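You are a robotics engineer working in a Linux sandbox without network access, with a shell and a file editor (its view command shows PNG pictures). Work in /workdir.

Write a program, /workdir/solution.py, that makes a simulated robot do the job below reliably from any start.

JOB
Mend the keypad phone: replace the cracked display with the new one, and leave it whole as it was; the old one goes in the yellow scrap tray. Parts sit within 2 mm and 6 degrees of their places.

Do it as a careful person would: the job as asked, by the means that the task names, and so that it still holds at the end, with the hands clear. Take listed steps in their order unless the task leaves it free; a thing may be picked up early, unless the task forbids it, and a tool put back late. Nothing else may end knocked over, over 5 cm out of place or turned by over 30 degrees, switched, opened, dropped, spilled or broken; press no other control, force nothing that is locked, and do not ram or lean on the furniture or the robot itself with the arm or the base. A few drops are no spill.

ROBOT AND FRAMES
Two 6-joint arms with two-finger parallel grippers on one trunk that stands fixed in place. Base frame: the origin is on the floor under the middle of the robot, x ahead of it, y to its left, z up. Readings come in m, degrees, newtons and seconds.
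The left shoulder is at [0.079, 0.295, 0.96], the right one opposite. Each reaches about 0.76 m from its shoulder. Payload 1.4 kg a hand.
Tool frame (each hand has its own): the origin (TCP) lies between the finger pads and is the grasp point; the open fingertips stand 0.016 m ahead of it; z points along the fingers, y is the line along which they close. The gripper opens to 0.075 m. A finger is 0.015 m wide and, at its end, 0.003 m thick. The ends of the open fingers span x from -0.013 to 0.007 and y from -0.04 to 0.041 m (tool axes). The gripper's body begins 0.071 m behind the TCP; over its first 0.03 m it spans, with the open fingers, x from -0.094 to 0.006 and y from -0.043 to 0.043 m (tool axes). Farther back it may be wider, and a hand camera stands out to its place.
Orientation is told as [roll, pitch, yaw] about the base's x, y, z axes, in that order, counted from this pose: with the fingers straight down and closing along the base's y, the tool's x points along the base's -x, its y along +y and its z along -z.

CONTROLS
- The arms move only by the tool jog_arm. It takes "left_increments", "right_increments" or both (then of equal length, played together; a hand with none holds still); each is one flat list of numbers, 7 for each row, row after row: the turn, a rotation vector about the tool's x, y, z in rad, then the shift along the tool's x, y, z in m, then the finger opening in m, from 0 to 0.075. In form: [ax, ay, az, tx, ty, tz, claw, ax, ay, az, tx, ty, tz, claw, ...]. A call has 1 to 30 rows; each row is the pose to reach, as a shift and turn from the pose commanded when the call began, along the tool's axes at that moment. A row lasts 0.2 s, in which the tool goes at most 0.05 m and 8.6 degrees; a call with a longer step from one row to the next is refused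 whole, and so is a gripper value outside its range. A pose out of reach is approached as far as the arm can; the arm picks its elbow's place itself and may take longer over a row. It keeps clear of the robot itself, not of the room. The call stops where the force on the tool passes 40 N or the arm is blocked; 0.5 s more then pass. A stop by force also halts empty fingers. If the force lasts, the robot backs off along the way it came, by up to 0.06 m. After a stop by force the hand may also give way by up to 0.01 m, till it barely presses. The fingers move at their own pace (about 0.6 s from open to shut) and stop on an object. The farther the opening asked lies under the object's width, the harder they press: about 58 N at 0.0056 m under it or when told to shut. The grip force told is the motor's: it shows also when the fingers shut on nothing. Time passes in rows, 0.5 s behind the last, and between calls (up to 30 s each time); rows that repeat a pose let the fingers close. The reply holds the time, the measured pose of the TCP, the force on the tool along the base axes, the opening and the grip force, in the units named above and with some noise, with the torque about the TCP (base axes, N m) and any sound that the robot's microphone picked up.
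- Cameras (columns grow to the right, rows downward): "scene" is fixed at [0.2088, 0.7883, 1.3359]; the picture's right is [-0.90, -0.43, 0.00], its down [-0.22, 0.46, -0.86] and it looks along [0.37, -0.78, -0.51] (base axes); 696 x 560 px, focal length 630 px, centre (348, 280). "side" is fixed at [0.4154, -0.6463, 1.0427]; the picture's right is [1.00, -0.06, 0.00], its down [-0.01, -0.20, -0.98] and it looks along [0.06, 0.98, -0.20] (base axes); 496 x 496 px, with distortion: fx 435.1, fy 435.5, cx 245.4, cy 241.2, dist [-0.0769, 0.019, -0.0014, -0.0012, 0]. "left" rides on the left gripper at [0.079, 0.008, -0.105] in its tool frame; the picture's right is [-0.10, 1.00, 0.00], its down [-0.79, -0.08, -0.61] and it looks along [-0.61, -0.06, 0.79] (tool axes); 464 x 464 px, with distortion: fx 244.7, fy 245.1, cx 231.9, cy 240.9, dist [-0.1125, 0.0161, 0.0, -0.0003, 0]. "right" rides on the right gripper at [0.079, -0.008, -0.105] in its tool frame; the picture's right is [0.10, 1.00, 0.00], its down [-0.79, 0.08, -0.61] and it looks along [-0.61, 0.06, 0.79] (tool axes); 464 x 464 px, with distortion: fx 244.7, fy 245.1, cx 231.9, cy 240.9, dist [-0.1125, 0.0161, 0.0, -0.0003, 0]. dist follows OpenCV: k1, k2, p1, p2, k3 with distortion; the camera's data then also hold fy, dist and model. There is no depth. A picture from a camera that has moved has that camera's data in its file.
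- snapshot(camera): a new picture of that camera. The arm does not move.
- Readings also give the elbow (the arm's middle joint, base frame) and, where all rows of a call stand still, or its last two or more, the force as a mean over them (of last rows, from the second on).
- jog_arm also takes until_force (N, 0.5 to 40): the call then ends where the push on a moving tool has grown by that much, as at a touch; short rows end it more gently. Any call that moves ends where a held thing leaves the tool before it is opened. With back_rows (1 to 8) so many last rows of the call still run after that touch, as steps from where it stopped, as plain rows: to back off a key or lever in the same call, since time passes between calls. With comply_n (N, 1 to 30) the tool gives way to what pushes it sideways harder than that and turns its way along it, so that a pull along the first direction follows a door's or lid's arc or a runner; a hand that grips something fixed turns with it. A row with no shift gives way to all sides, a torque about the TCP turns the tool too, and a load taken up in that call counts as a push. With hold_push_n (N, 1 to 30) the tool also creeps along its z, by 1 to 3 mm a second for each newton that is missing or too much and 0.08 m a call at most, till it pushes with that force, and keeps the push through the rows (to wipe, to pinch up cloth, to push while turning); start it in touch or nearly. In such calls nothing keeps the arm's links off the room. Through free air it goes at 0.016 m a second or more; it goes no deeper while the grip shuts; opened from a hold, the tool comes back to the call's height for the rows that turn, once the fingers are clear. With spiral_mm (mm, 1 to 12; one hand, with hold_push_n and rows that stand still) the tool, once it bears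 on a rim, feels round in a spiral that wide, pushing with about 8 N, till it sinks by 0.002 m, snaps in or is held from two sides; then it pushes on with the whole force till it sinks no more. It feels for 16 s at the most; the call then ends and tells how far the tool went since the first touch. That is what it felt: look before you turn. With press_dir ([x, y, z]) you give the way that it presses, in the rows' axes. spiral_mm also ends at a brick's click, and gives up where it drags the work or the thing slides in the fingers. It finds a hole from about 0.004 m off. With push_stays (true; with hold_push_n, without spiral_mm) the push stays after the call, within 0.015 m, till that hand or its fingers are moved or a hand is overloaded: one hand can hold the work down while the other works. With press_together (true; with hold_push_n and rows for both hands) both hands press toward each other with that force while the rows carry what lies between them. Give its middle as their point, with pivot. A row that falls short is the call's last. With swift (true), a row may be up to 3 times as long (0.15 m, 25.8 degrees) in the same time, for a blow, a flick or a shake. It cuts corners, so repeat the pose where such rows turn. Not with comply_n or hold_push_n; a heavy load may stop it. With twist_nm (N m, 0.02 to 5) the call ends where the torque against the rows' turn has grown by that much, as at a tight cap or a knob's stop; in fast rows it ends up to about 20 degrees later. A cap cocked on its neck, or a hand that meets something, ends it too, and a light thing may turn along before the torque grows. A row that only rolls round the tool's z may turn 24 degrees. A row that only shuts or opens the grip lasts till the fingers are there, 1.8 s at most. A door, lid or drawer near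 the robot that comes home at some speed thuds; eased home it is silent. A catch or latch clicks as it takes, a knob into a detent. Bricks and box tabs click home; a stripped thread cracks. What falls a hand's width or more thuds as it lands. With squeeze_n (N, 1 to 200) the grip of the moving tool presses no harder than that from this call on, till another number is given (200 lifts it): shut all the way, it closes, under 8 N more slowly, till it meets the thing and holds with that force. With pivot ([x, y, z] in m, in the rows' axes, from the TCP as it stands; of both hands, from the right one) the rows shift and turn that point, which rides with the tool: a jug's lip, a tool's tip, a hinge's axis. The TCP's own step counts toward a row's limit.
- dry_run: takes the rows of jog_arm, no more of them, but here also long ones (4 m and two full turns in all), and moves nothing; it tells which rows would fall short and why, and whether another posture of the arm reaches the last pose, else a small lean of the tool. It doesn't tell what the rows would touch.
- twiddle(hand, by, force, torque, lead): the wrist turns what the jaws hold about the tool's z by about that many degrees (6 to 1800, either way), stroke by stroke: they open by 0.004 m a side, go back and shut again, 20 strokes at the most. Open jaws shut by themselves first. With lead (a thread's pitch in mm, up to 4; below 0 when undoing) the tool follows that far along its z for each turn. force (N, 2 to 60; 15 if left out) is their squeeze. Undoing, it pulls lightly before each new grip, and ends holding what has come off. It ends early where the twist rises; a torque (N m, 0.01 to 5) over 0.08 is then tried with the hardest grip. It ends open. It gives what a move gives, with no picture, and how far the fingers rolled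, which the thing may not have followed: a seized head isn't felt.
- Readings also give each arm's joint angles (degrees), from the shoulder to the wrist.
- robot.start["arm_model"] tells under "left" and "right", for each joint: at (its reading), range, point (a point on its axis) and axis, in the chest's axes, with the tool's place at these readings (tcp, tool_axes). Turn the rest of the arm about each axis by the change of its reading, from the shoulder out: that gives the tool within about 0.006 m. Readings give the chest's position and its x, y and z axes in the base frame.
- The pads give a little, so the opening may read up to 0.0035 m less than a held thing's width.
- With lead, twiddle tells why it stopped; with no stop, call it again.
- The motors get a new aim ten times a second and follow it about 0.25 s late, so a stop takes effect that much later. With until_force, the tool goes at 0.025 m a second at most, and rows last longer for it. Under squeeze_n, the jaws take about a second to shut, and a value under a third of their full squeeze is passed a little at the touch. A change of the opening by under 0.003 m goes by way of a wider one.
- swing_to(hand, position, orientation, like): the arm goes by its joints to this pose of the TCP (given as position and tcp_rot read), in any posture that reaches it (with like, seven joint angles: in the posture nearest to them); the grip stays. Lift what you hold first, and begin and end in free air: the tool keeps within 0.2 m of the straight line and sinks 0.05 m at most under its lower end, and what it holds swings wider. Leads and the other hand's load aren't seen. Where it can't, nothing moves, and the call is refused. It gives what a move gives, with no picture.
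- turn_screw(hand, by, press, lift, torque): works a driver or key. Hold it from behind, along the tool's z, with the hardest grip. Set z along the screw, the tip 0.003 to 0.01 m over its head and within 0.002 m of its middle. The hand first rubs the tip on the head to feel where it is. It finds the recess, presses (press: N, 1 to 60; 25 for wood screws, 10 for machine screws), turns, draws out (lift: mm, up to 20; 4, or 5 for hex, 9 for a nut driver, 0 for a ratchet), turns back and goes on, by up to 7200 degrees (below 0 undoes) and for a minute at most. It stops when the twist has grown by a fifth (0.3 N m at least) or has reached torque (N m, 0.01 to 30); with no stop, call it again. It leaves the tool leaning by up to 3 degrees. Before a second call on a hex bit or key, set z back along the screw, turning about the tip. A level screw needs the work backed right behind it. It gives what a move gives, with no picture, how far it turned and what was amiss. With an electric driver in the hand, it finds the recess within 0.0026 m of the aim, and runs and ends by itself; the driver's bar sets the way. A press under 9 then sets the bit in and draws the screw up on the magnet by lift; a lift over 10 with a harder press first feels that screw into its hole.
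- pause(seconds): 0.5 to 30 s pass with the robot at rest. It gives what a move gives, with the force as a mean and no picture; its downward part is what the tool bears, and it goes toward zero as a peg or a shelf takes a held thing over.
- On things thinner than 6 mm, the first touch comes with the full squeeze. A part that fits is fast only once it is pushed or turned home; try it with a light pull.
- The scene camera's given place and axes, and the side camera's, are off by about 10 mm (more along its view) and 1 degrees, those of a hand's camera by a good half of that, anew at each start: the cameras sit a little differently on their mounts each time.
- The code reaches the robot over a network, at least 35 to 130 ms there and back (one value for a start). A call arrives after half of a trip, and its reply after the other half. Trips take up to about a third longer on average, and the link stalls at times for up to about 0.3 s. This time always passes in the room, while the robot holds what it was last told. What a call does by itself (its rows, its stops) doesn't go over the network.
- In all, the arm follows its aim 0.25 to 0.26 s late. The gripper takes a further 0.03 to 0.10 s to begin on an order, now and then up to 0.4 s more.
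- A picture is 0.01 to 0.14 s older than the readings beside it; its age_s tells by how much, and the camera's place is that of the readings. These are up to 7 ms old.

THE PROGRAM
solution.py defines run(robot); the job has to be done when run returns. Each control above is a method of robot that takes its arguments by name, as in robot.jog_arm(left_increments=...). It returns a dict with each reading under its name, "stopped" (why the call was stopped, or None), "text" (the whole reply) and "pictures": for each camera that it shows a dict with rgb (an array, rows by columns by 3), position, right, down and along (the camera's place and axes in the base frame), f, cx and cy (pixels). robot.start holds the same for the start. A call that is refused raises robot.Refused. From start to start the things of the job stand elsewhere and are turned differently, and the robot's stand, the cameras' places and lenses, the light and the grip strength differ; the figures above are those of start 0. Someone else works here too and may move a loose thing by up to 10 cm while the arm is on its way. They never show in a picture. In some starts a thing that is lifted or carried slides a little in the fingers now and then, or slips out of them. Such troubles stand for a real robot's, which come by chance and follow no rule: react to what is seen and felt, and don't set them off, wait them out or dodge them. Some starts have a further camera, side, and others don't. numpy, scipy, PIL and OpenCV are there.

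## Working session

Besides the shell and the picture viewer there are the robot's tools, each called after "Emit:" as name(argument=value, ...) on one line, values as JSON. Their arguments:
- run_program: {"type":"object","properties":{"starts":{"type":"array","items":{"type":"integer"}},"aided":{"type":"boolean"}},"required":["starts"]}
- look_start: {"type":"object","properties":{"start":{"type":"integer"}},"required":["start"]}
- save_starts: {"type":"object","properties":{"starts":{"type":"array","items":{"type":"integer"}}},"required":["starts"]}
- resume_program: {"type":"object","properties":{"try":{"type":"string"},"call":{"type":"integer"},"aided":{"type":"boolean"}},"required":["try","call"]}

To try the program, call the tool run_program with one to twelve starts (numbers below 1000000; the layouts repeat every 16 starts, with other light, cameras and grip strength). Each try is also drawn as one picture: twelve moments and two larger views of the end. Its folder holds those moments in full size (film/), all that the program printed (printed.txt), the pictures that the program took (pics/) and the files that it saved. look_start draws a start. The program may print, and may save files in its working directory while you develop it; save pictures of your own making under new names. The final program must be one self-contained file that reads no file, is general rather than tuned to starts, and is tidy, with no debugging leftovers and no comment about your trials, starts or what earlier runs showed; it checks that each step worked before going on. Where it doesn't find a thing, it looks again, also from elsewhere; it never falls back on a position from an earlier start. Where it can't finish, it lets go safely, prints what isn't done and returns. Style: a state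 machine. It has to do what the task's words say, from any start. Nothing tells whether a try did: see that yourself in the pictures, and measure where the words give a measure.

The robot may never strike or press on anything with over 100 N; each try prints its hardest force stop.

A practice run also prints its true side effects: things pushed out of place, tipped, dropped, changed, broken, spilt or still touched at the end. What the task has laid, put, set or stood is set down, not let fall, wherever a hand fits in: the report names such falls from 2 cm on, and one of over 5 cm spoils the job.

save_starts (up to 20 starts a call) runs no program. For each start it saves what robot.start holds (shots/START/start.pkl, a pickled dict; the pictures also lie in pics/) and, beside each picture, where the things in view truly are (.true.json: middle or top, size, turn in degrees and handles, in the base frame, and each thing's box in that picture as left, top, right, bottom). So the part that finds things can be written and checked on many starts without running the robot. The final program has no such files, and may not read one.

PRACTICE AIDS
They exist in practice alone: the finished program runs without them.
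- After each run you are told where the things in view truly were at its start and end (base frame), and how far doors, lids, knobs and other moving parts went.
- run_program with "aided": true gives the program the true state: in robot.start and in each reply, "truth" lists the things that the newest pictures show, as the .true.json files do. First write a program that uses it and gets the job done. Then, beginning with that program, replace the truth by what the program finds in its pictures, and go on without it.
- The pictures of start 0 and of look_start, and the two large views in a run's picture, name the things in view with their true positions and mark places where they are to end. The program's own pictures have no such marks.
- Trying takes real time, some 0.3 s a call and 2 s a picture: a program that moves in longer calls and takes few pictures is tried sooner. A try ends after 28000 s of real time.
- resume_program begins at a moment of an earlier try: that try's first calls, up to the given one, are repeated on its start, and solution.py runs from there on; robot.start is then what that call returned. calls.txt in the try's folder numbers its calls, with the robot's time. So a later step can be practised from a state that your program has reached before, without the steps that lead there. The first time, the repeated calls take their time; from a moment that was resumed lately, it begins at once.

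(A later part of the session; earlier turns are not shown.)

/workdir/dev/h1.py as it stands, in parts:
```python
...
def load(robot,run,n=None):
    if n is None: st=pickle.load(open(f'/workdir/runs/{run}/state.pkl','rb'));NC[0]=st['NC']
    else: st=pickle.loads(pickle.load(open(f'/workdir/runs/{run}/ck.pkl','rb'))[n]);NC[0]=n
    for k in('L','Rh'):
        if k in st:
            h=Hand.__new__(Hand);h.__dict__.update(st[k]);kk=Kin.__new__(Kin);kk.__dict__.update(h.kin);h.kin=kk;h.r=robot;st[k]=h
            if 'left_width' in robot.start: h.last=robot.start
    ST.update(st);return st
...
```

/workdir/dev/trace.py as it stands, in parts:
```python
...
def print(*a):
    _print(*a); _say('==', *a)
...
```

```bash
cd /workdir; awk 'NR>215' runs/021_start3/say.txt | grep -A5 "seat.press.*F \[[^,]*, [^,]*, 1[3-9]" | grep "held\|seat.press\|VICE" | cut -c1-150 | sed 's/  */ /g' | head -30; cat > dev/mv.py <<'E'
import sys,pickle,numpy as np
np.set_printoptions(precision=2,suppress=True,linewidth=200)
rows=[e for r in sys.argv[1:] for e in pickle.load(open(f'runs/{r}/log.pkl','rb')) if e['kind']=='move' and 'creep' in e['who'] and e['qg'] is not None]
D=np.array([e['qg']-e['q0'] for e in rows]);E=np.array([e['q']-e['qg'] for e in rows]);L=np.array([e['qa']-e['q'] for e in rows])
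for e,d,er,l in list(zip(rows,D,E,L))[:45]: print(e['n'],e['who'][:5],e['rows'],'d',d[1:4],'err',er,'lag',l[1:4])
print(E.mean(0),E.std(0))
E
python3 dev/mv.py 021_start3
```

```text
116 l seat.press t 192.0 [466.6 202.7 34.7 -0.1 -0.2 5.1] lag [ 8.4 -5.4 39.2] F [0.0, -1.3, 15.1] w 33.2 el 72
 held [ 0. 0.2 -0.1 -1.4 0.5 0.6]
 117 VICE reach 0 OK 145/145 d [ 0.1 1.4 -1.9 0.2 0.2 0. ] 0.0
126 l seat.press t 212.5 [466.8 202.2 34.8 -1. -0.7 4.8] lag [ 9.5 -6.6 39. ] F [-0.3, -1.1, 15.1] w 33.2 el 74
 held [ 0.2 0.2 -0.4 -1.6 0.3 0.4]
 127 VICE reach 0 OK 145/145 d [ 0.1 0.8 -1.7 0.2 0.1 -0. ] 0.0
136 l seat.press t 233.2 [466.6 202.5 34.9 -1. -0.8 4.4] lag [ 9.9 -6.7 38.8] F [1.7, -0.8, 13.9] w 33.2 el 74
 held [ 0.1 0.1 -0.3 -1.7 0.3 0.3]
 137 VICE reach 0 OK 145/145 d [-0. 0.8 -1.7 0.2 0.1 -0. ] 0.1
150 l seat.press t 258.9 [466.7 202.7 35.2 -1. -0.4 4.4] lag [ 8.7 -5.8 39.2] F [0.3, -0.3, 14.5] w 33.2 el 73
 held [ 0. 0. -0.1 -1.9 0.5 0.1]
 151 VICE reach 0 OK 145/145 d [ 0.3 0.9 -1.4 0.1 0. -0.1] 0.0
160 l seat.press t 279.3 [466.9 201.9 35.1 -1.2 -0.1 4.2] lag [ 8.4 -6.8 39.4] F [1.6, -1.1, 14.5] w 33.2 el 72
 held [ 0.1 0. -0.3 -2. 0.4 0. ]
 161 VICE reach 0 OK 154/156 d [ 0.4 1.4 -1.6 0.3 -0.1 0.1] 0.1
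173 l seat.press t 304.0 [466.6 201.8 35.3 -1.3 -0.7 4.1] lag [ 9.3 -6.7 39.1] F [-2.5, 0.0, 13.7] w 33.2 el 74
 held [ 0.3 0. -0.5 -2.1 0.2 -0.1]
 174 VICE reach 0 OK 144/145 d [ 0.2 0.6 -1.5 0.2 0.1 -0.1] 0.1
186 l seat.press t 328.4 [466.3 201.8 34.8 -1.1 -0.2 4.1] lag [ 8. -6. 39.1] F [-2.9, 0.1, 13.7] w 33.2 el 73
 held [ 0.1 -0. -0.3 -2.2 0.4 -0.2]
 187 VICE reach 0 OK 154/155 d [ 0.1 1.2 -1.7 0.2 -0. 0. ] 0.1
200 l seat.press t 353.9 [467.1 202.3 35.2 -1.5 -0. 4. ] lag [ 8.6 -7.1 39.4] F [-1.0, 0.4, 14.2] w 33.2 el 72
 held [ 0.3 -0. -0.5 -2.2 0.2 -0.2]
 201 VICE reach 0 OK 155/155 d [ 0.3 0.8 -1.5 0.3 -0. -0.1] 0.1
210 l seat.press t 374.5 [466.1 202.5 35.4 -1.4 0.2 3.9] lag [ 8. -6.7 39.3] F [3.0, -0.9, 14.0] w 33.2 el 72
 held [ 0.4 -0.1 -0.7 -2.3 0.1 -0.2]
 211 VICE reach 0 OK 156/156 d [ 0.4 1.2 -1.3 0.3 0.1 0.1] 0.0
220 l seat.press t 395.1 [466.1 201.9 35. -1.4 -0. 3.7] lag [ 8.4 -7.1 39.1] F [-1.4, -0.2, 14.5] w 33.2 el 73
 held [ 0.4 -0. -0.8 -2.3 0.1 -0.3]
 221 VICE reach 0 OK 145/145 d [ 0. 1.2 -1.6 0.2 0.2 0. ] 0.1
7 grasp 16 d [ 4.14 -1.3  -2.1 ] err [-0.07 -0.07  0.1  -0.31 -0.03  0.01] lag [ 0.67 -0.45 -0.09]
9 grasp 8 d [ 1.64 -0.2  -0.66] err [ 0.01 -0.58  0.12 -0.66  0.11  0.1 ] lag [ 1.18 -0.47  0.26]
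21 set_d 16 d [ 2.2   2.01 -4.72] err [-0.2   0.38 -0.37  0.27 -0.08  0.06] lag [ 0.22  0.72 -0.67]
23 set_d 8 d [ 0.79  1.59 -3.12] err [-0.18  0.13 -0.33  0.27 -0.05 -0.08] lag [ 0.47  0.68 -0.67]
30 grasp 16 d [ 3.62 -0.47 -1.88] err [-0.07 -0.13  0.03 -0.35 -0.01  0.13] lag [ 0.73 -0.37 -0.05]
32 grasp 8 d [ 0.86  1.2  -1.88] err [-0.12 -0.16  0.14 -0.25 -0.06  0.07] lag [ 0.76  0.21 -0.15]
41 set_d 14 d [ 0.14  4.64 -5.34] err [ 0.09 -0.09  0.21 -0.19  0.    0.07] lag [ 0.69  0.14 -0.21]
43 set_d 10 d [ 1.68  0.71 -2.24] err [ 0.11 -0.13  0.05 -0.05 -0.06 -0.05] lag [ 0.73  0.3  -0.35]
50 grasp 16 d [ 2.68  1.07 -3.29] err [-0.04 -0.32  0.45 -0.42  0.21  0.05] lag [ 0.92 -0.1   0.02]
52 grasp 8 d [ 1.21  0.44 -1.38] err [ 0.07  0.04  0.16 -0.05  0.22 -0.01] lag [ 0.56  0.19 -0.35]
63 grasp 15 d [ 1.3   2.73 -4.35] err [-0.05 -0.2   0.2  -0.17  0.08 -0.07] lag [ 0.8   0.15 -0.23]
65 grasp 8 d [ 1.43  0.27 -1.34] err [-0.06 -0.01  0.45 -0.24 -0.06  0.03] lag [ 0.61 -0.17 -0.16]
73 set_d 16 d [  8.76 -12.57  12.33] err [-0.    0.35 -0.99  0.83  0.07  0.07] lag [ 0.25  0.64 -0.43]
75 set_d 8 d [-0.9   4.54 -4.45] err [-0.13  0.51 -1.01  0.77  0.01  0.1 ] lag [-1.11  1.36 -1.17]
82 grasp 17 d [-0.96  7.22 -7.22] err [-0.17  0.23 -0.26  0.17 -0.01 -0.22] lag [-0.83  0.61 -0.57]
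84 grasp 8 d [ 0.66  1.44 -2.45] err [-0.05  0.04 -0.24  0.22 -0.07  0.06] lag [ 0.56  0.59 -0.62]
94 seat. 16 d [ 2.87  1.47 -3.9 ] err [-0.   -0.23  0.36 -0.3   0.08 -0.04] lag [ 0.83 -0.01 -0.1 ]
97 seat. 7 d [-1.01  3.54 -4.39] err [-0.05  0.23  0.12 -0.29 -0.14  0.08] lag [-0.83  0.23 -0.11]
99 seat. 7 d [-0.03  0.43 -0.67] err [ 0.04 -0.16  0.02  0.23  0.13  0.16] lag [ 0.09  0.33 -0.63]
107 seat. 7 d [ 2.16 -1.63 -0.18] err [ 0.06 -0.06  0.01 -0.2   0.09  0.12] lag [ 0.66 -0.36 -0.01]
110 seat. 7 d [ 0.41  1.69 -2.46] err [ 0.08 -0.02 -0.11 -0.    0.21  0.13] lag [ 0.62  0.46 -0.4 ]
112 seat. 7 d [ 0.4   0.46 -0.69] err [ 0.05 -0.18  0.04  0.1   0.27  0.19] lag [ 0.79  0.31 -0.5 ]
120 seat. 7 d [ 1.41 -0.06 -1.07] err [ 0.22 -0.44  0.57 -0.52  0.29  0.16] lag [ 1.04 -0.75  0.11]
122 seat. 7 d [ 0.28  0.33 -0.58] err [ 0.1  -0.28  0.03  0.06  0.08  0.12] lag [ 0.88  0.32 -0.46]
130 seat. 7 d [ 1.8  -0.92 -0.45] err [ 0.21 -0.51  0.51 -0.45  0.09  0.05] lag [ 1.11 -0.86  0.05]
132 seat. 7 d [ 0.58 -0.05 -0.18] err [ 0.1  -0.25 -0.02  0.12  0.25  0.01] lag [ 0.85 -0.05 -0.4 ]
144 seat. 16 d [ 2.76  0.53 -2.55] err [ 0.05 -0.47  0.52 -0.41  0.13 -0.12] lag [ 1.07 -0.17  0.01]
146 seat. 7 d [ 0.04  1.11 -1.61] err [ 0.01 -0.14 -0.27  0.45 -0.07 -0.04] lag [ 0.25  0.62 -0.84]
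154 seat. 7 d [ 1.85 -0.95 -0.63] err [ 0.1  -0.19  0.41 -0.42  0.22  0.28] lag [ 0.79 -0.76  0.01]
156 seat. 7 d [ 0.13  0.35 -0.46] err [ 0.13 -0.17 -0.18  0.31  0.17  0.06] lag [ 0.5   0.53 -0.71]
164 seat. 7 d [ 1.14  0.34 -1.63] err [ 0.17 -0.15  0.31  0.23  0.2   0.36] lag [ 0.74  0.04 -0.63]
167 seat. 8 d [ 0.72  0.69 -2.61] err [ 0.1  -0.06  0.2   0.12 -0.01 -0.13] lag [ 0.66  0.15 -0.52]
169 seat. 7 d [ 0.57 -0.15 -0.5 ] err [ 0.07 -0.53  0.42 -0.02  0.05 -0.02] lag [ 1.13 -0.64 -0.38]
177 seat. 8 d [ 2.23 -1.62 -0.19] err [ 0.11 -0.05 -0.2   0.03  0.1   0.12] lag [ 0.65 -0.15 -0.24]
180 seat. 7 d [ 0.36  1.68 -2.38] err [ 0.19  0.17 -0.09 -0.03  0.07 -0.06] lag [ 0.43  0.44 -0.37]
182 seat. 7 d [-0.1   0.73 -0.91] err [ 0.03 -0.24 -0.12  0.37  0.16  0.1 ] lag [-0.01  0.47 -0.77]
194 seat. 15 d [ 2.21  1.23 -3.01] err [ 0.03 -0.39  0.57 -0.47  0.08 -0.09] lag [ 0.99 -0.22  0.07]
196 seat. 7 d [ 0.2   0.73 -1.19] err [-0.02 -0.05 -0.35  0.49 -0.11  0.01] lag [ 0.56  0.7  -0.89]
204 seat. 8 d [ 0.93  0.73 -2.25] err [ 0.01 -0.12  0.33 -0.07  0.03  0.  ] lag [ 0.72  0.02 -0.33]
206 seat. 7 d [ 0.28  0.02 -0.33] err [ 0.03 -0.34  0.1   0.21  0.06  0.03] lag [ 0.94 -0.08 -0.61]
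214 seat. 7 d [ 0.79  0.54 -2.13] err [ 0.14  0.08 -0.06  0.22  0.16  0.08] lag [ 0.52  0.41 -0.62]
216 seat. 7 d [ 0.01  0.57 -0.95] err [ 0.02 -0.09 -0.38  0.82  0.13 -0.03] lag [ 0.13  0.72 -1.22]
224 seat. 7 d [ 1.36 -0.4  -1.33] err [ 0.07 -0.17  0.22 -0.01  0.08 -0.  ] lag [ 0.77 -0.57 -0.39]
226 seat. 7 d [ 0.2   0.29 -0.65] err [ 0.05 -0.25 -0.09  0.41  0.04  0.03] lag [ 0.73  0.44 -0.81]
234 seat. 8 d [ 1.11  0.45 -1.89] err [ 0.09  0.12 -0.12  0.28  0.17 -0.02] lag [ 0.48  0.47 -0.68]
[ 0.   -0.08 -0.09  0.12  0.07  0.01] [0.11 0.21 0.32 0.31 0.11 0.1 ]
```

```bash
cd /workdir && ls dev runs && sed -n 1,560p dev/sol.py
```

```text
dev:
b1.py
base0.py
base1.py
e1.py
e2.py
e3.py
e4.py
e5.py
e6.py
e7.py
e8.py
edge0.py
f1.py
f2.py
h1.py
id1.py
id2.py
id3.py
id4.py
id5.py
id6.py
id7.py
k1.py
k2.py
kin.py
kin_inc.py
m1.py
m2.py
m3.py
m4.py
m5.py
m6.py
mk.sh
mont.py
mv.py
ov.py
plot.py
r1.py
r2.py
sol.py
t1.py
trace.py
v1.py
vis0.py

runs:
002_start1
003_start1
004_start1
005_start1
005_start2
006_start1
006_start2
007_start1
008_start1
009_start3
010_start1
011_start1
012_start1
013_start1
014_start1
015_start1
016_start1
017_start1
018_start3
019_start3
020_start3
021_start3
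"""Mend the keypad phone: swap its cracked display for the new one.

The cover and the display frame (with the keypad on it) are parked on the ribbed mat, the cracked
display goes into the scrap tray, and the new display, the frame and the cover are snapped in.

Lengths are in mm, angles in degrees, and heights count from the bench. A pose is a 4x4 matrix.
A hand's pose is that of the point between its fingertips, unturned when the fingers point down.
"""
from collections import namedtuple
from functools import lru_cache
from itertools import product

import cv2
import numpy as np
from numpy.linalg import inv, norm
from scipy.spatial.transform import Rotation

BENCH = 740.0  # nominal height above the floor; each close look measures it anew


# ---------------------------------------------------------------- poses

def rotation(vector):
    return cv2.Rodrigues(np.radians(np.asarray(vector, float)))[0]


def rigid(turn, place):
    result = np.eye(4)
    result[:3, :3], result[:3, 3] = turn, place
    return result


def pose(x=0.0, y=0.0, z=0.0, yaw=0.0, pitch=0.0, roll=0.0):
    return rigid(rotation([0, 0, yaw]) @ rotation([0, pitch, 0]) @ rotation([roll, 0, 0]), (x, y, z))


def twist(vector):
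    """The pose of a shift (first three numbers) and a rotation vector (last three)."""
    return rigid(rotation(vector[3:]), vector[:3])


def untwist(frame):
    return np.r_[frame[:3, 3], np.degrees(Rotation.from_matrix(frame[:3, :3]).as_rotvec())]


def apply(frame, points):
    return np.asarray(points, float) @ frame[:3, :3].T + frame[:3, 3]


def line(start, goal, stride, least=1):
    """Poses from start to goal, at most stride and 5 degrees apart."""
    step = untwist(inv(start) @ goal)
    count = int(max(least, np.ceil(norm(step[:3]) / stride), np.ceil(norm(step[3:]) / 5)))
    return [start @ twist(step * (i + 1) / count) for i in range(count)]


def yaw_of(frame):
    return np.degrees(np.arctan2(frame[1, 0], frame[0, 0]))


def lean_of(frame):
    return np.degrees(np.arccos(np.clip(frame[2, 2], -1, 1)))


def levelled(frame):
    return pose(*frame[:3, 3], yaw_of(frame))


def raised(frame, height):
    return pose(z=height) @ frame


def apart(one, other):
    """Level distance between two poses."""
    return norm(one[:2, 3] - other[:2, 3])


def from_base(position):
    return 1000 * np.asarray(position, float) - (0, 0, BENCH)


# ---------------------------------------------------------------- what the things look like

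# Weights on red, green and blue that grow across an edge, going into the thing.
LIGHT, DARK, RED, GREEN, YELLOW, SLATE = range(6)
COLOURS = np.array([[1 / 3, 1 / 3, 1 / 3], [-1 / 3, -1 / 3, -1 / 3], [1, -.5, -.5],
                    [-.75, 1, -.25], [.5, .5, -1], [-2.05, -.05, 1.95]], np.float32)
UNSEEN = np.nan


def rectangle(x0, x1, y0, y1, radius=0.0):
    """A closed line, counter-clockwise. With a radius, every fourth piece is a straight side."""
    if not radius:
        return [(x0, y0), (x1, y0), (x1, y1), (x0, y1), (x0, y0)]
    centres = rectangle(x0 + radius, x1 - radius, y0 + radius, y1 - radius)[1:]
    points = [(x + radius * np.cos(a), y + radius * np.sin(a)) for k, (x, y) in enumerate(centres)
              for a in np.linspace(k - 1, k, 4) * np.pi / 2]
    return points[-1:] + points


def circle(x, y, radius):
    return [(x + radius * np.cos(a), y + radius * np.sin(a)) for a in np.linspace(0, 2 * np.pi, 13)]


def edge(corners, top, colour, foot=None, step=3.0, margin=1.5, without=()):
    """Points along a line with the thing on its left: x, y, top, foot, tangent and colour.

    Where the wall under the line faces the camera, the edge shows at the foot of that wall."""
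    rows = []
    for k, (a, b) in enumerate(zip(np.array(corners, float), np.array(corners[1:], float))):
        length = norm(b - a)
        count = 0 if k in without else max(1, int((length - 2 * margin) / step) + 1)
        for along in np.linspace(margin, length - margin, count) if count != 1 else [length / 2]:
            rows.append([*(a + (b - a) * along / length), top, top if foot is None else foot,
                         *((b - a) / length), 0, colour])
    return np.reshape(rows, (-1, 8))


class Shape:
    """The edges of a thing, its bounding box and the blocks that may hide some of the edges."""

    def __init__(self, edges, size, blocks=()):
        self.edges = np.vstack(edges)
        self.size = np.array(size, float)
        self.blocks = np.reshape(blocks, (-1, 3, 2))
        self.radius = norm(self.edges[:, :2], axis=1).max()
        self.corners = np.array(list(product((-.5, .5), (-.5, .5), (0, 1)))) * self.size

    def outline(self, eye):
        """Places, tangents and colours of the edge points that show from eye."""
        x, y, top, foot, dx, dy = self.edges.T[:6]
        facing = (eye[0] - x) * dy - (eye[1] - y) * dx > np.where(np.isnan(foot), .1 * (eye[2] - top), 0)
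        points = np.c_[x, y, np.where(facing, foot, top)]
        shown = ~np.isnan(points[:, 2])
        for block in self.blocks:
            with np.errstate(all='ignore'):
                cuts = (block - points[..., None]) / (eye - points)[..., None]
            enter, leave = cuts.min(2).max(1), cuts.max(2).min(1)
            shown &= ~((leave > enter) & (enter > 0))
        return points[shown], self.edges[shown, 4:7], self.edges[shown, 7].astype(int)

    def distance(self, point):
        """Level distance of a point, given in the thing's frame, from the bounding box."""
        return norm(np.maximum(np.abs(point[:2]) - self.size[:2] / 2, 0))


def vice_edges():
    x0, x1, side, tab, reach = -92.0, 91.3, 45.0, 11.6, 66.7
    edges = [edge([(tab + 3, -side), (x1, -side), (x1, side), (tab + 3, side)], 9.25, SLATE, UNSEEN, 4, 3),
             edge([(-tab - 3, side), (x0, side), (x0, 12)], 9.25, SLATE, UNSEEN, 4, 3),
             edge([(x0, -12), (x0, -side), (-tab - 3, -side)], 9.25, SLATE, UNSEEN, 4, 3),
             edge([(-58.3, 20.5), (-58.3, -20.5)], 30.5, RED),
             edge(rectangle(-44, 3, -22.3, 22.3), 35, GREEN, without=(1, 3))]
    for sign in (1, -1):
        corners = sign * np.array([(tab, side + 4), (tab, reach), (-tab, reach), (-tab, side + 4)])
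        edges += [edge(corners, 5.15, SLATE, UNSEEN), edge(circle(0, sign * 57.15, 4.85), 8.0, LIGHT)]
    return edges


def cover_edges(base=0.0):
    return [edge(rectangle(-55.6, 56.0, -23.95, 23.95, 7.45), base + 7.8, RED, base + .3, 4, without=(12,)),
            edge(rectangle(12.65, 43.2, -16.65, 16.65)[::-1], base + 9, RED, margin=2),
            edge(rectangle(-43.0, -.5, -16.7, 16.7)[::-1], base + 9, RED, margin=2, without=(2,))]


def frame_edges():
    edges = [edge(rectangle(14.1, 42.5, -15.3, 15.3)[::-1], 5, LIGHT, margin=2),
             edge(rectangle(6, 50.7, -20.3, 20.3), 5, LIGHT, margin=2, without=(3,)),
             edge([(-49.9, 11), (-49.9, -11)], 1, LIGHT)]
    for row, column in product(range(6), (-1, 0, 1)):
        x, y = 7 * row - 39.5, 11 * column
        if row == 4 and column:
            key = rectangle(x - 3.2, x + 3.2, y - 5.15, y + 5.15)
            edges.append(edge(key, 8, GREEN if column > 0 else RED, step=2))
        else:
            outer = np.flatnonzero([column < 0, row == 5, column > 0, row == 0])
            edges.append(edge(rectangle(x - 2.8, x + 2.8, y - 4.8, y + 4.8), 8, LIGHT, None, 5, 2.2, outer))
    return edges


def display_edges():
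    body = [(-17.75, -11), (-17.75, -17.4), (18.8, -17.4), (18.8, 17.4), (-17.75, 17.4), (-17.75, 11)]
    return [edge(body, 4, LIGHT, step=2),
            edge(rectangle(-11.65, 16.25, -15.1, 15.1), 4, DARK, step=2),
            edge(rectangle(-17.75, -13.65, -8.7, 8.7), 4, YELLOW, step=2, without=(3,))]


def mat_edges(length, width):
    return [edge(rectangle(-length / 2, length / 2, -width / 2, width / 2), 2, GREEN, 0, length / 25, 7)]


def tray_edges():
    """A label may cover the middle of a long wall."""
    pieces = [([(-42, -60), (42, -60)], 0, 3.5), ([(50, -53), (50, -39)], 0, 1.5),
              ([(50, -39), (50, 39)], UNSEEN, 4), ([(50, 39), (50, 53)], 0, 1.5)]
    return [edge(sign * np.array(ends), 28, YELLOW, foot, step) for ends, foot, step in pieces for sign in (1, -1)]


Rib = namedtuple('Rib', 'y length width top')
RIBS = Rib(-70.3, 35.4, 27.6, 14), Rib(5.2, 83, 25.8, 14), Rib(78.3, 84, 28.2, 18)
VICE_BLOCKS = [(-53, 53, -21, 21, 10, 34), (-72, -59, -25, 25, 10, 29), (59, 72, -25, 25, 10, 29),
               (-100, -86, -9, 9, 12, 30), (-90, 86, -44, 44, 0, 7)]
VICE = Shape(vice_edges(), (200, 134, 43), VICE_BLOCKS)
CLOSED_PHONE = Shape(vice_edges() + cover_edges(33), VICE.size, VICE_BLOCKS)
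RIBBED_MAT = Shape(mat_edges(190, 230)
                   + [edge(rectangle(-r.length / 2, r.length / 2, r.y - r.width / 2, r.y + r.width / 2),
                           r.top, LIGHT, step=4) for r in RIBS], (190, 230, 18))
SPARES_MAT = Shape(mat_edges(90, 90), (90, 90, 14))
TRAY = Shape(tray_edges(), (100, 120, 28))
COVER = Shape(cover_edges(), (112, 48, 9))
FRAME = Shape(frame_edges(), (100, 40, 8))
DISPLAY = Shape(display_edges(), (36, 34, 4))

# The outline of one finger: along the hand's x, outward from the pad, and up from the fingertip.
FINGER = np.array([(-11.2, 13.2, 54.05), (-9.23, 5.71, 30.93), (-6.12, 2.84, .29), (-6.12, 0, .29),
                   (7.29, 0, 1.43), (34.95, 0, 41.92)])
FINGER_ROOT = np.array([(62.7, 0, 82.4), (-12.6, 45, 71.0)])


def fingers(opening):
    rows = []
    for sign in (1, -1):
        corners = (FINGER + (0, opening / 2, 0)) * (1, sign, 1)
        for a, b, count in zip(corners, corners[1:], (12, 12, 1, 6, 14)):
            for along in np.linspace(.12, .88, count) if count > 1 else (.45, .55):
                point = a + (b - a) * along
                rows.append([*point, point[2], *(sign * (b - a) / norm(b - a)), DARK])
    return Shape([rows], (0, 0, 0))


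# ---------------------------------------------------------------- finding things in pictures

Sighting = namedtuple('Sighting', 'pose matched shown')


def camera_pose(picture):
    u, _, vt = np.linalg.svd(np.transpose([picture['right'], picture['down'], picture['along']]))
    return rigid(u @ vt, from_base(picture['position']))


def white_balance(picture):
    """Gains that bring the bench and the walls to an even grey."""
    pixels = np.asarray(picture['rgb'], np.float32)[:280].reshape(-1, 3)
    total = pixels.sum(1) + 1
    pale = (total > np.median(total)) & (np.abs(pixels / total[:, None] - 1 / 3).max(1) < .09)
    return 190 / np.median(pixels[pale], 0)


class View:
    """One picture, the pose of its camera, and a mask of what is in the way."""

    def __init__(self, picture, gains):
        self.rgb = np.asarray(picture['rgb'], np.float32) * gains.astype(np.float32)
        self.focal = np.array([picture['f'], picture.get('fy', picture['f'])], float)
        self.centre = np.array([picture['cx'], picture['cy']], float) - .5
        self.distortion = np.array(picture.get('dist', np.zeros(5)), float)
        self.pose = camera_pose(picture)
        self.mask = np.zeros(self.rgb.shape[:2], np.uint8)

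    def project(self, frame, points):
        """Pixels of points given in a frame; those far outside the view land outside the picture."""
        points = apply(inv(self.pose) @ frame, points)
        depth = np.maximum(points[..., 2], norm(points[..., :2], axis=-1) / 2 + 1e-6)
        x, y = points[..., 0] / depth, points[..., 1] / depth
        k1, k2, p1, p2, k3 = self.distortion
        r = x * x + y * y
        gain = 1 + r * (k1 + r * (k2 + r * k3))
        bent = np.stack([x * gain + 2 * p1 * x * y + p2 * (r + 2 * x * x),
                         y * gain + 2 * p2 * x * y + p1 * (r + 2 * y * y)], -1)
        return bent * self.focal + self.centre

    @staticmethod
    def sample(image, pixels, outside=None):
        pixels = pixels.astype(np.float32)
        border = cv2.BORDER_REPLICATE if outside is None else cv2.BORDER_CONSTANT
        return cv2.remap(image, pixels[..., 0], pixels[..., 1], cv2.INTER_LINEAR, None, border, outside or 0)

    def masked(self, outlines):
        """The mask with these polygons of pixels added."""
        added = np.zeros_like(self.mask)
        for pixels in outlines:
            cv2.fillPoly(added, [np.round(pixels).astype(np.int32)], 255)
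        return self.mask | cv2.dilate(added, np.ones((7, 7), np.uint8))

    def without(self, things):
        return self.masked(cv2.convexHull(self.project(t.pose, t.shape.corners).astype(np.float32))[:, 0]
                           for t in things)

    def patches(self, colour, height, least, most):
        """Poses at the middles of the patches of a colour whose area, at that height, fits."""
        cell, origin = 4.0, np.array([100.0, -600.0])
        grid = np.stack(np.meshgrid(np.arange(180), np.arange(340)), -1) * cell + origin
        pixels = self.project(pose(z=height), np.dstack([grid, np.zeros(grid.shape[:2])]))
        rgb = self.sample(self.rgb, pixels, 0)
        strong = rgb @ COLOURS[colour] > {RED: .45, GREEN: .25, YELLOW: .6}[colour] * (rgb.mean(2) + 20)
        if colour == RED:
            strong &= rgb[..., 1] < .62 * rgb[..., 0]
        strong = cv2.morphologyEx(strong.astype(np.uint8), cv2.MORPH_CLOSE, np.ones((5, 5), np.uint8))
        _, _, stats, middles = cv2.connectedComponentsWithStats(strong)
        areas = stats[:, cv2.CC_STAT_AREA] * cell ** 2
        return [pose(*(middles[k] * cell + origin)) for k in np.argsort(-areas)
                if k and least < areas[k] < most][:4]

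    def search(self, shape, guess, reach, turn, mask):
        """The likeliest poses in the plane of guess, within reach and turn of it."""
        eye = (inv(guess) @ self.pose)[:3, 3]
        cell = 1.6 * norm(eye) / self.focal[0]
        shifts, rim = int(reach / cell) + 1, int(shape.radius / cell) + 2
        axis = cell * np.arange(-shifts - rim, shifts + rim + 1)
        soft = cv2.GaussianBlur(self.rgb, (0, 0), .8)

        @lru_cache(None)
        def slopes(level, colour):
            pixels = self.project(guess, np.stack(np.meshgrid(axis, axis, [level * cell]), -1)[:, :, 0])
            down, across = np.gradient(cv2.GaussianBlur(self.sample(soft, pixels) @ COLOURS[colour], (0, 0), .7))
            return (across - 1j * down) * (self.sample(mask, pixels, 255) == 0)

        span, found = 2 * shifts + 1, []
        turns = int(np.ceil(np.radians(turn) * shape.radius / (2 * cell)))
        for yaw in np.linspace(-turn, turn, 2 * turns + 1):
            turned = pose(yaw=yaw)
            points, tangents, colours = shape.outline(apply(inv(turned), eye))
            points, tangents = apply(turned, points), apply(turned, tangents)
            tangents -= (eye - points) * (tangents[:, 2] / (eye - points)[:, 2])[:, None]
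            inward = np.exp(1j * np.arctan2(tangents[:, 0], -tangents[:, 1])).astype(np.complex64)
            cells = np.round(points / cell).astype(int) + (rim, rim, 0)
            score = np.zeros((span, span), np.float32)
            for k in range(0, len(points), len(points) // 120 + 1):
                column, row, level = cells[k]
                slope = slopes(level, colours[k])[row:row + span, column:column + span]
                score += np.clip((slope * inward[k]).real, -4, 10)
            row, column = np.unravel_index(score.argmax(), score.shape)
            found.append((score.max(), guess @ pose((column - shifts) * cell, (row - shifts) * cell, 0, yaw)))
        best = []
        for _, frame in sorted(found, key=lambda item: -item[0]):
            if all(np.abs(apply(frame - other, shape.corners)).max() > 4 * cell for other in best):
                best.append(frame)
            if len(best) == 3:
                break
        return best

    def match(self, shape, frame, span, mask):
        """For each edge point in view: its place, its normal, and the picture's edge within span."""
        points, tangents, colours = shape.outline((inv(frame) @ self.pose)[:3, 3])
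        pixels = self.project(frame, points)
        shown = self.sample(mask, pixels[None], 255)[0] == 0
        shown &= ((pixels > 3) & (pixels < np.array(mask.shape[::-1]) - 4)).all(1)
        points, pixels, colours = points[shown], pixels[shown], colours[shown]
        along = self.project(frame, points + .1 * tangents[shown]) - pixels
        along /= norm(along, axis=1, keepdims=True) + 1e-12
        normals = along[:, ::-1] * (1, -1)
        if not len(points):
            return points, normals, pixels, np.zeros(0)
        steps = np.arange(-span - 1, span + 1.01, .5)
        across = pixels[:, None] + normals[:, None] * steps[:, None]
        rgb = sum(self.sample(self.rgb, across + side * along[:, None]) for side in (-1.5, 0, 1.5)) / 3
        profile = (rgb * COLOURS[colours][:, None]).sum(-1)
        slope, middles = (profile[:, 3:] - profile[:, :-3]) / 1.5, steps[3:] - .75
        peaks = (slope[:, 1:-1] >= slope[:, :-2]) & (slope[:, 1:-1] >= slope[:, 2:]) & (slope[:, 1:-1] > 2.5)
        best = 1 + (peaks * slope[:, 1:-1] * np.exp(-.5 * (middles[1:-1] / span) ** 2)).argmax(1)
        before, peak, after = (slope[np.arange(len(best)), best + k] for k in (-1, 0, 1))
        offsets = middles[best] + .25 * (before - after) / np.minimum(before - 2 * peak + after, -1e-6)
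        return points, normals, pixels, np.where(peaks.any(1), offsets, np.inf)

    def fit(self, shape, guess, slack, mask):
        """Draw the shape onto the picture's edges; slack tells how far each of its six freedoms may go."""
        change, weight = np.zeros(6), 1 / np.square(slack)
        for span in (5, 4, 3, 2, 2):
            points, normals, pixels, offsets = self.match(shape, guess @ twist(change), span, mask)
            hit = np.isfinite(offsets)
            points, normals = points[hit], normals[hit]
            wanted = (pixels[hit] * normals).sum(1) + offsets[hit]
            for _ in range(3):
                errors = np.array([(self.project(guess @ twist(change + step), points) * normals).sum(1) - wanted
                                   for step in .01 * np.eye(7, 6, -1)])
                slopes = (errors[1:] - errors[0]) / .01
                trusted = slopes / (1 + (errors[0] / (span / 5)) ** 2)
                change -= np.linalg.solve(trusted @ slopes.T + np.diag(weight), trusted @ errors[0] + weight * change)
        offsets = self.match(shape, guess @ twist(change), 2, mask)[3]
        return Sighting(guess @ twist(change), int((np.abs(offsets) < .8).sum()), len(offsets))

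    def locate(self, shape, guess, slack, reach=0, turn=0, heights=(0,), mask=None, check=None, share=.2):
        """The pose of the shape near guess, or None where not even that share of its edges is found."""
        mask = self.mask if mask is None else mask
        starts = [guess] if not reach else [start for z in heights for start in
                                            self.search(shape, guess @ pose(z=z), reach, turn, mask)]
        sightings = [self.fit(shape, start, slack, mask) for start in starts]
        good = [s for s in sightings if s.matched > max(.6 * s.shown, share * len(shape.edges))
                and (check is None or check(self, s.pose))]
        return max(good, key=lambda s: 3 * s.matched - s.shown).pose if good else None


def is_cracked(view, frame):
    """Cracks show bright on the glass of a display, while whole glass is even."""
    glass = np.stack(np.meshgrid(np.linspace(-8, 12, 11), np.linspace(-7, 10, 11), [4]), -1)[:, :, 0]
    low, high = np.percentile(view.sample(view.rgb, view.project(frame, glass)).mean(2), (12, 88))
    return high - low > 40


def is_whole(view, frame):
    return not is_cracked(view, frame)


# ---------------------------------------------------------------- the robot

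TOOL = rigid(np.diag([-1, 1, -1]), (0, 0, 15))  # the TCP in the frame of the fingertips
JOINTS = [0, 1, 3, 4, 5, 6]  # the readings that belong to real joints
UPRIGHT = np.array([0, 1, 1, 1, 0, 0], bool)  # the joints that move the hand in the arm's plane
FRICTION = np.array([.22, .6, .35, .4, .35, .35])  # by how much a moving joint trails its aim
STIFFNESS = np.array([1.4, 1.4, 1.4, .17, .17, .17])  # N m for each degree that it trails
LEAST_ELBOW = 42


class Setback(Exception):
    """A move did not go as meant."""


class Link:
    """Passes calls to the robot and counts the catches that snap shut, less those that pop open."""

    def __init__(self, robot):
        self.robot, self.catches = robot, 0
        self.gains = {name: white_balance(picture) for name, picture in robot.start['pictures'].items()}

    def call(self, name, **arguments):
        reply = getattr(self.robot, name)(**arguments)
        for text in reply['text'].splitlines():
            if text.startswith('heard'):
                self.catches += text.count('snap') - text.count('pop')
        return reply

    def picture(self, camera):
        return self.call('snapshot', camera=camera)['pictures'][camera]


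class Arm:
    """Kinematics, from the arm model that the robot tells."""

    def __init__(self, start, side):
        model = start['arm_model'][side]
        chest = rigid(np.transpose(start['chest axes']), from_base(start['chest position']))
        self.zero = np.array(model['at'], float)[JOINTS]
        self.limits = np.array(model['range'], float)[JOINTS].T
        self.points = apply(chest, 1000 * np.array(model['point'])[JOINTS])
        self.axes = np.array(model['axis'])[JOINTS] @ chest[:3, :3].T
        self.axes /= norm(self.axes, axis=1, keepdims=True)
        tip = chest @ rigid(np.transpose(model['tool_axes']), 1000 * np.array(model['tcp'])) @ inv(TOOL)
        self.tip = twist(untwist(tip))

    def forward(self, joints):
        """The hand's pose, and its motion for one degree of each joint."""
        frame, points, axes = np.eye(4), [], []
        for point, axis, angle in zip(self.points, self.axes, joints - self.zero):
            points.append(apply(frame, point))
            axes.append(frame[:3, :3] @ axis)
            turn = rotation(axis * angle)
            frame = frame @ rigid(turn, point - turn @ point)
        frame = frame @ self.tip
        return frame, np.c_[np.radians(np.cross(axes, frame[:3, 3] - points)), axes].T

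    def inverse(self, goal, joints):
        """The joint angles for a pose, or None where it is out of reach."""
        scale = np.array([1, 1, 1, 5, 5, 5])
        for _ in range(30):
            frame, motion = self.forward(joints)
            error = scale * untwist(rigid(goal[:3, :3] @ frame[:3, :3].T, (goal - frame)[:3, 3]))
            if norm(error) < .005:
                return joints
            motion = motion * scale[:, None]
            step = np.linalg.solve(motion.T @ motion + .02 * np.eye(6), motion.T @ error)
            joints = np.clip(joints + step * min(1, 20 / np.abs(step).max()), *self.limits)
        return None


class Hand:
    """One arm with its gripper and camera. Its readings are corrected by what the camera sees."""

    def __init__(self, link, side):
        self.link, self.side = link, side
        start = link.robot.start
        self.arm = Arm(start, side)
        self.home = pose(270, 370 if side == 'left' else -320, 200)
        self.lean, self.rise = np.eye(3), 0.0
        self.read(start)
        self.aim, self.opening, self.holding = self.reading, 75.0, None
        view = View(start['pictures'][side], link.gains[side])
        self.nominal_mount = inv(self.reading) @ view.pose
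        tips = view.locate(fingers(self.width), self.reading, (10, 10, 10, .6, .6, .6), 24, 0, range(-24, 25, 8))
        self.mount = self.nominal_mount if tips is None else inv(tips) @ view.pose

    def read(self, reply):
        self.angles = reply[self.side + '_joint angles']
        self.width = 1000 * reply[self.side + '_width']
        turn = Rotation.from_euler('xyz', reply[self.side + '_tcp_rot'], degrees=True).as_matrix()
        self.reading = rigid(turn, from_base(reply[self.side + '_position'])) @ pose(z=-TOOL[2, 3])

    @property
    def pose(self):
        return rigid(self.lean @ self.reading[:3, :3], self.reading[:3, 3] + (0, 0, self.rise))

    @property
    def joints(self):
        near = np.array(self.angles, float)[JOINTS]
        exact = self.arm.inverse(self.reading, near)
        return near if exact is None else exact

    def solve(self, goal, near):
        return self.arm.inverse(rigid(self.lean.T @ goal[:3, :3], goal[:3, 3] - (0, 0, self.rise)), near)

    def reaches(self, goal, spare=0):
        joints = self.solve(goal, self.arm.zero)
        return (joints is not None and joints[2] > LEAST_ELBOW + spare
                and np.abs(joints - self.arm.limits).min() > 3 + spare)

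    def view(self, picture=None):
        picture = picture or self.link.picture(self.side)
        view = View(picture, self.link.gains[self.side])
        self.reading = view.pose @ inv(self.nominal_mount)
        view.pose = self.pose @ self.mount
        finger = np.r_[FINGER, FINGER_ROOT] + (0, self.width / 2, 0)
        outlines = [view.project(self.pose, finger * (1, sign, 1)) for sign in (1, -1)]
        view.mask = view.masked(outlines)
        view.mask[int(min(outline[-2, 1] for outline in outlines)):] = 255
        return view

    def level(self, view, seen):
        """Correct the hand's height and lean by a thing that lies flat on the bench; give its true pose."""
        relative = inv(self.pose) @ seen
        self.lean = rotation(np.degrees(np.cross(seen[:3, 2], (0, 0, 1)))) @ self.lean
        self.rise -= (self.pose @ relative)[2, 3]
        view.pose = self.pose @ self.mount
        return levelled(self.pose @ relative)

    def anchor_aim(self):
        """Make the arm's aim known again by telling it to go where it stands."""
        self.aim = self.reading
        turn = Rotation.from_matrix(self.aim[:3, :3]).as_euler('xyz', degrees=True)
        place = ((self.aim @ TOOL)[:3, 3] + (0, 0, BENCH)) / 1000
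        try:
            self.read(self.link.call('swing_to', hand=self.side, position=place.tolist(),
                                     orientation=turn.tolist(), like=list(self.angles)))
        except self.link.robot.Refused:
            pass

    def send(self, aims, **options):
        """Play these aims, one a row."""
        aims = [aim for start, goal in zip([self.aim] + aims, aims) for aim in line(start, goal, 35)]
        for first in range(0, len(aims), 30):
            rows, batch = [], aims[first:first + 30]
            for aim in batch:
                step = untwist(inv(self.aim @ TOOL) @ aim @ TOOL)
                rows += [*np.radians(step[3:]), *(step[:3] / 1000), self.opening / 1000]
            reply = self.link.call('jog_arm', **{self.side + '_increments': [float(v) for v in rows]}, **options)
            self.read(reply)
            self.aim = batch[-1]
            if reply['stopped']:
                self.anchor_aim()
                raise Setback(f'the arm stopped: {reply["stopped"]}')
            if self.holding and self.width < self.holding.width - 4:
                raise Setback(f'the {self.holding.name} left the fingers')
```

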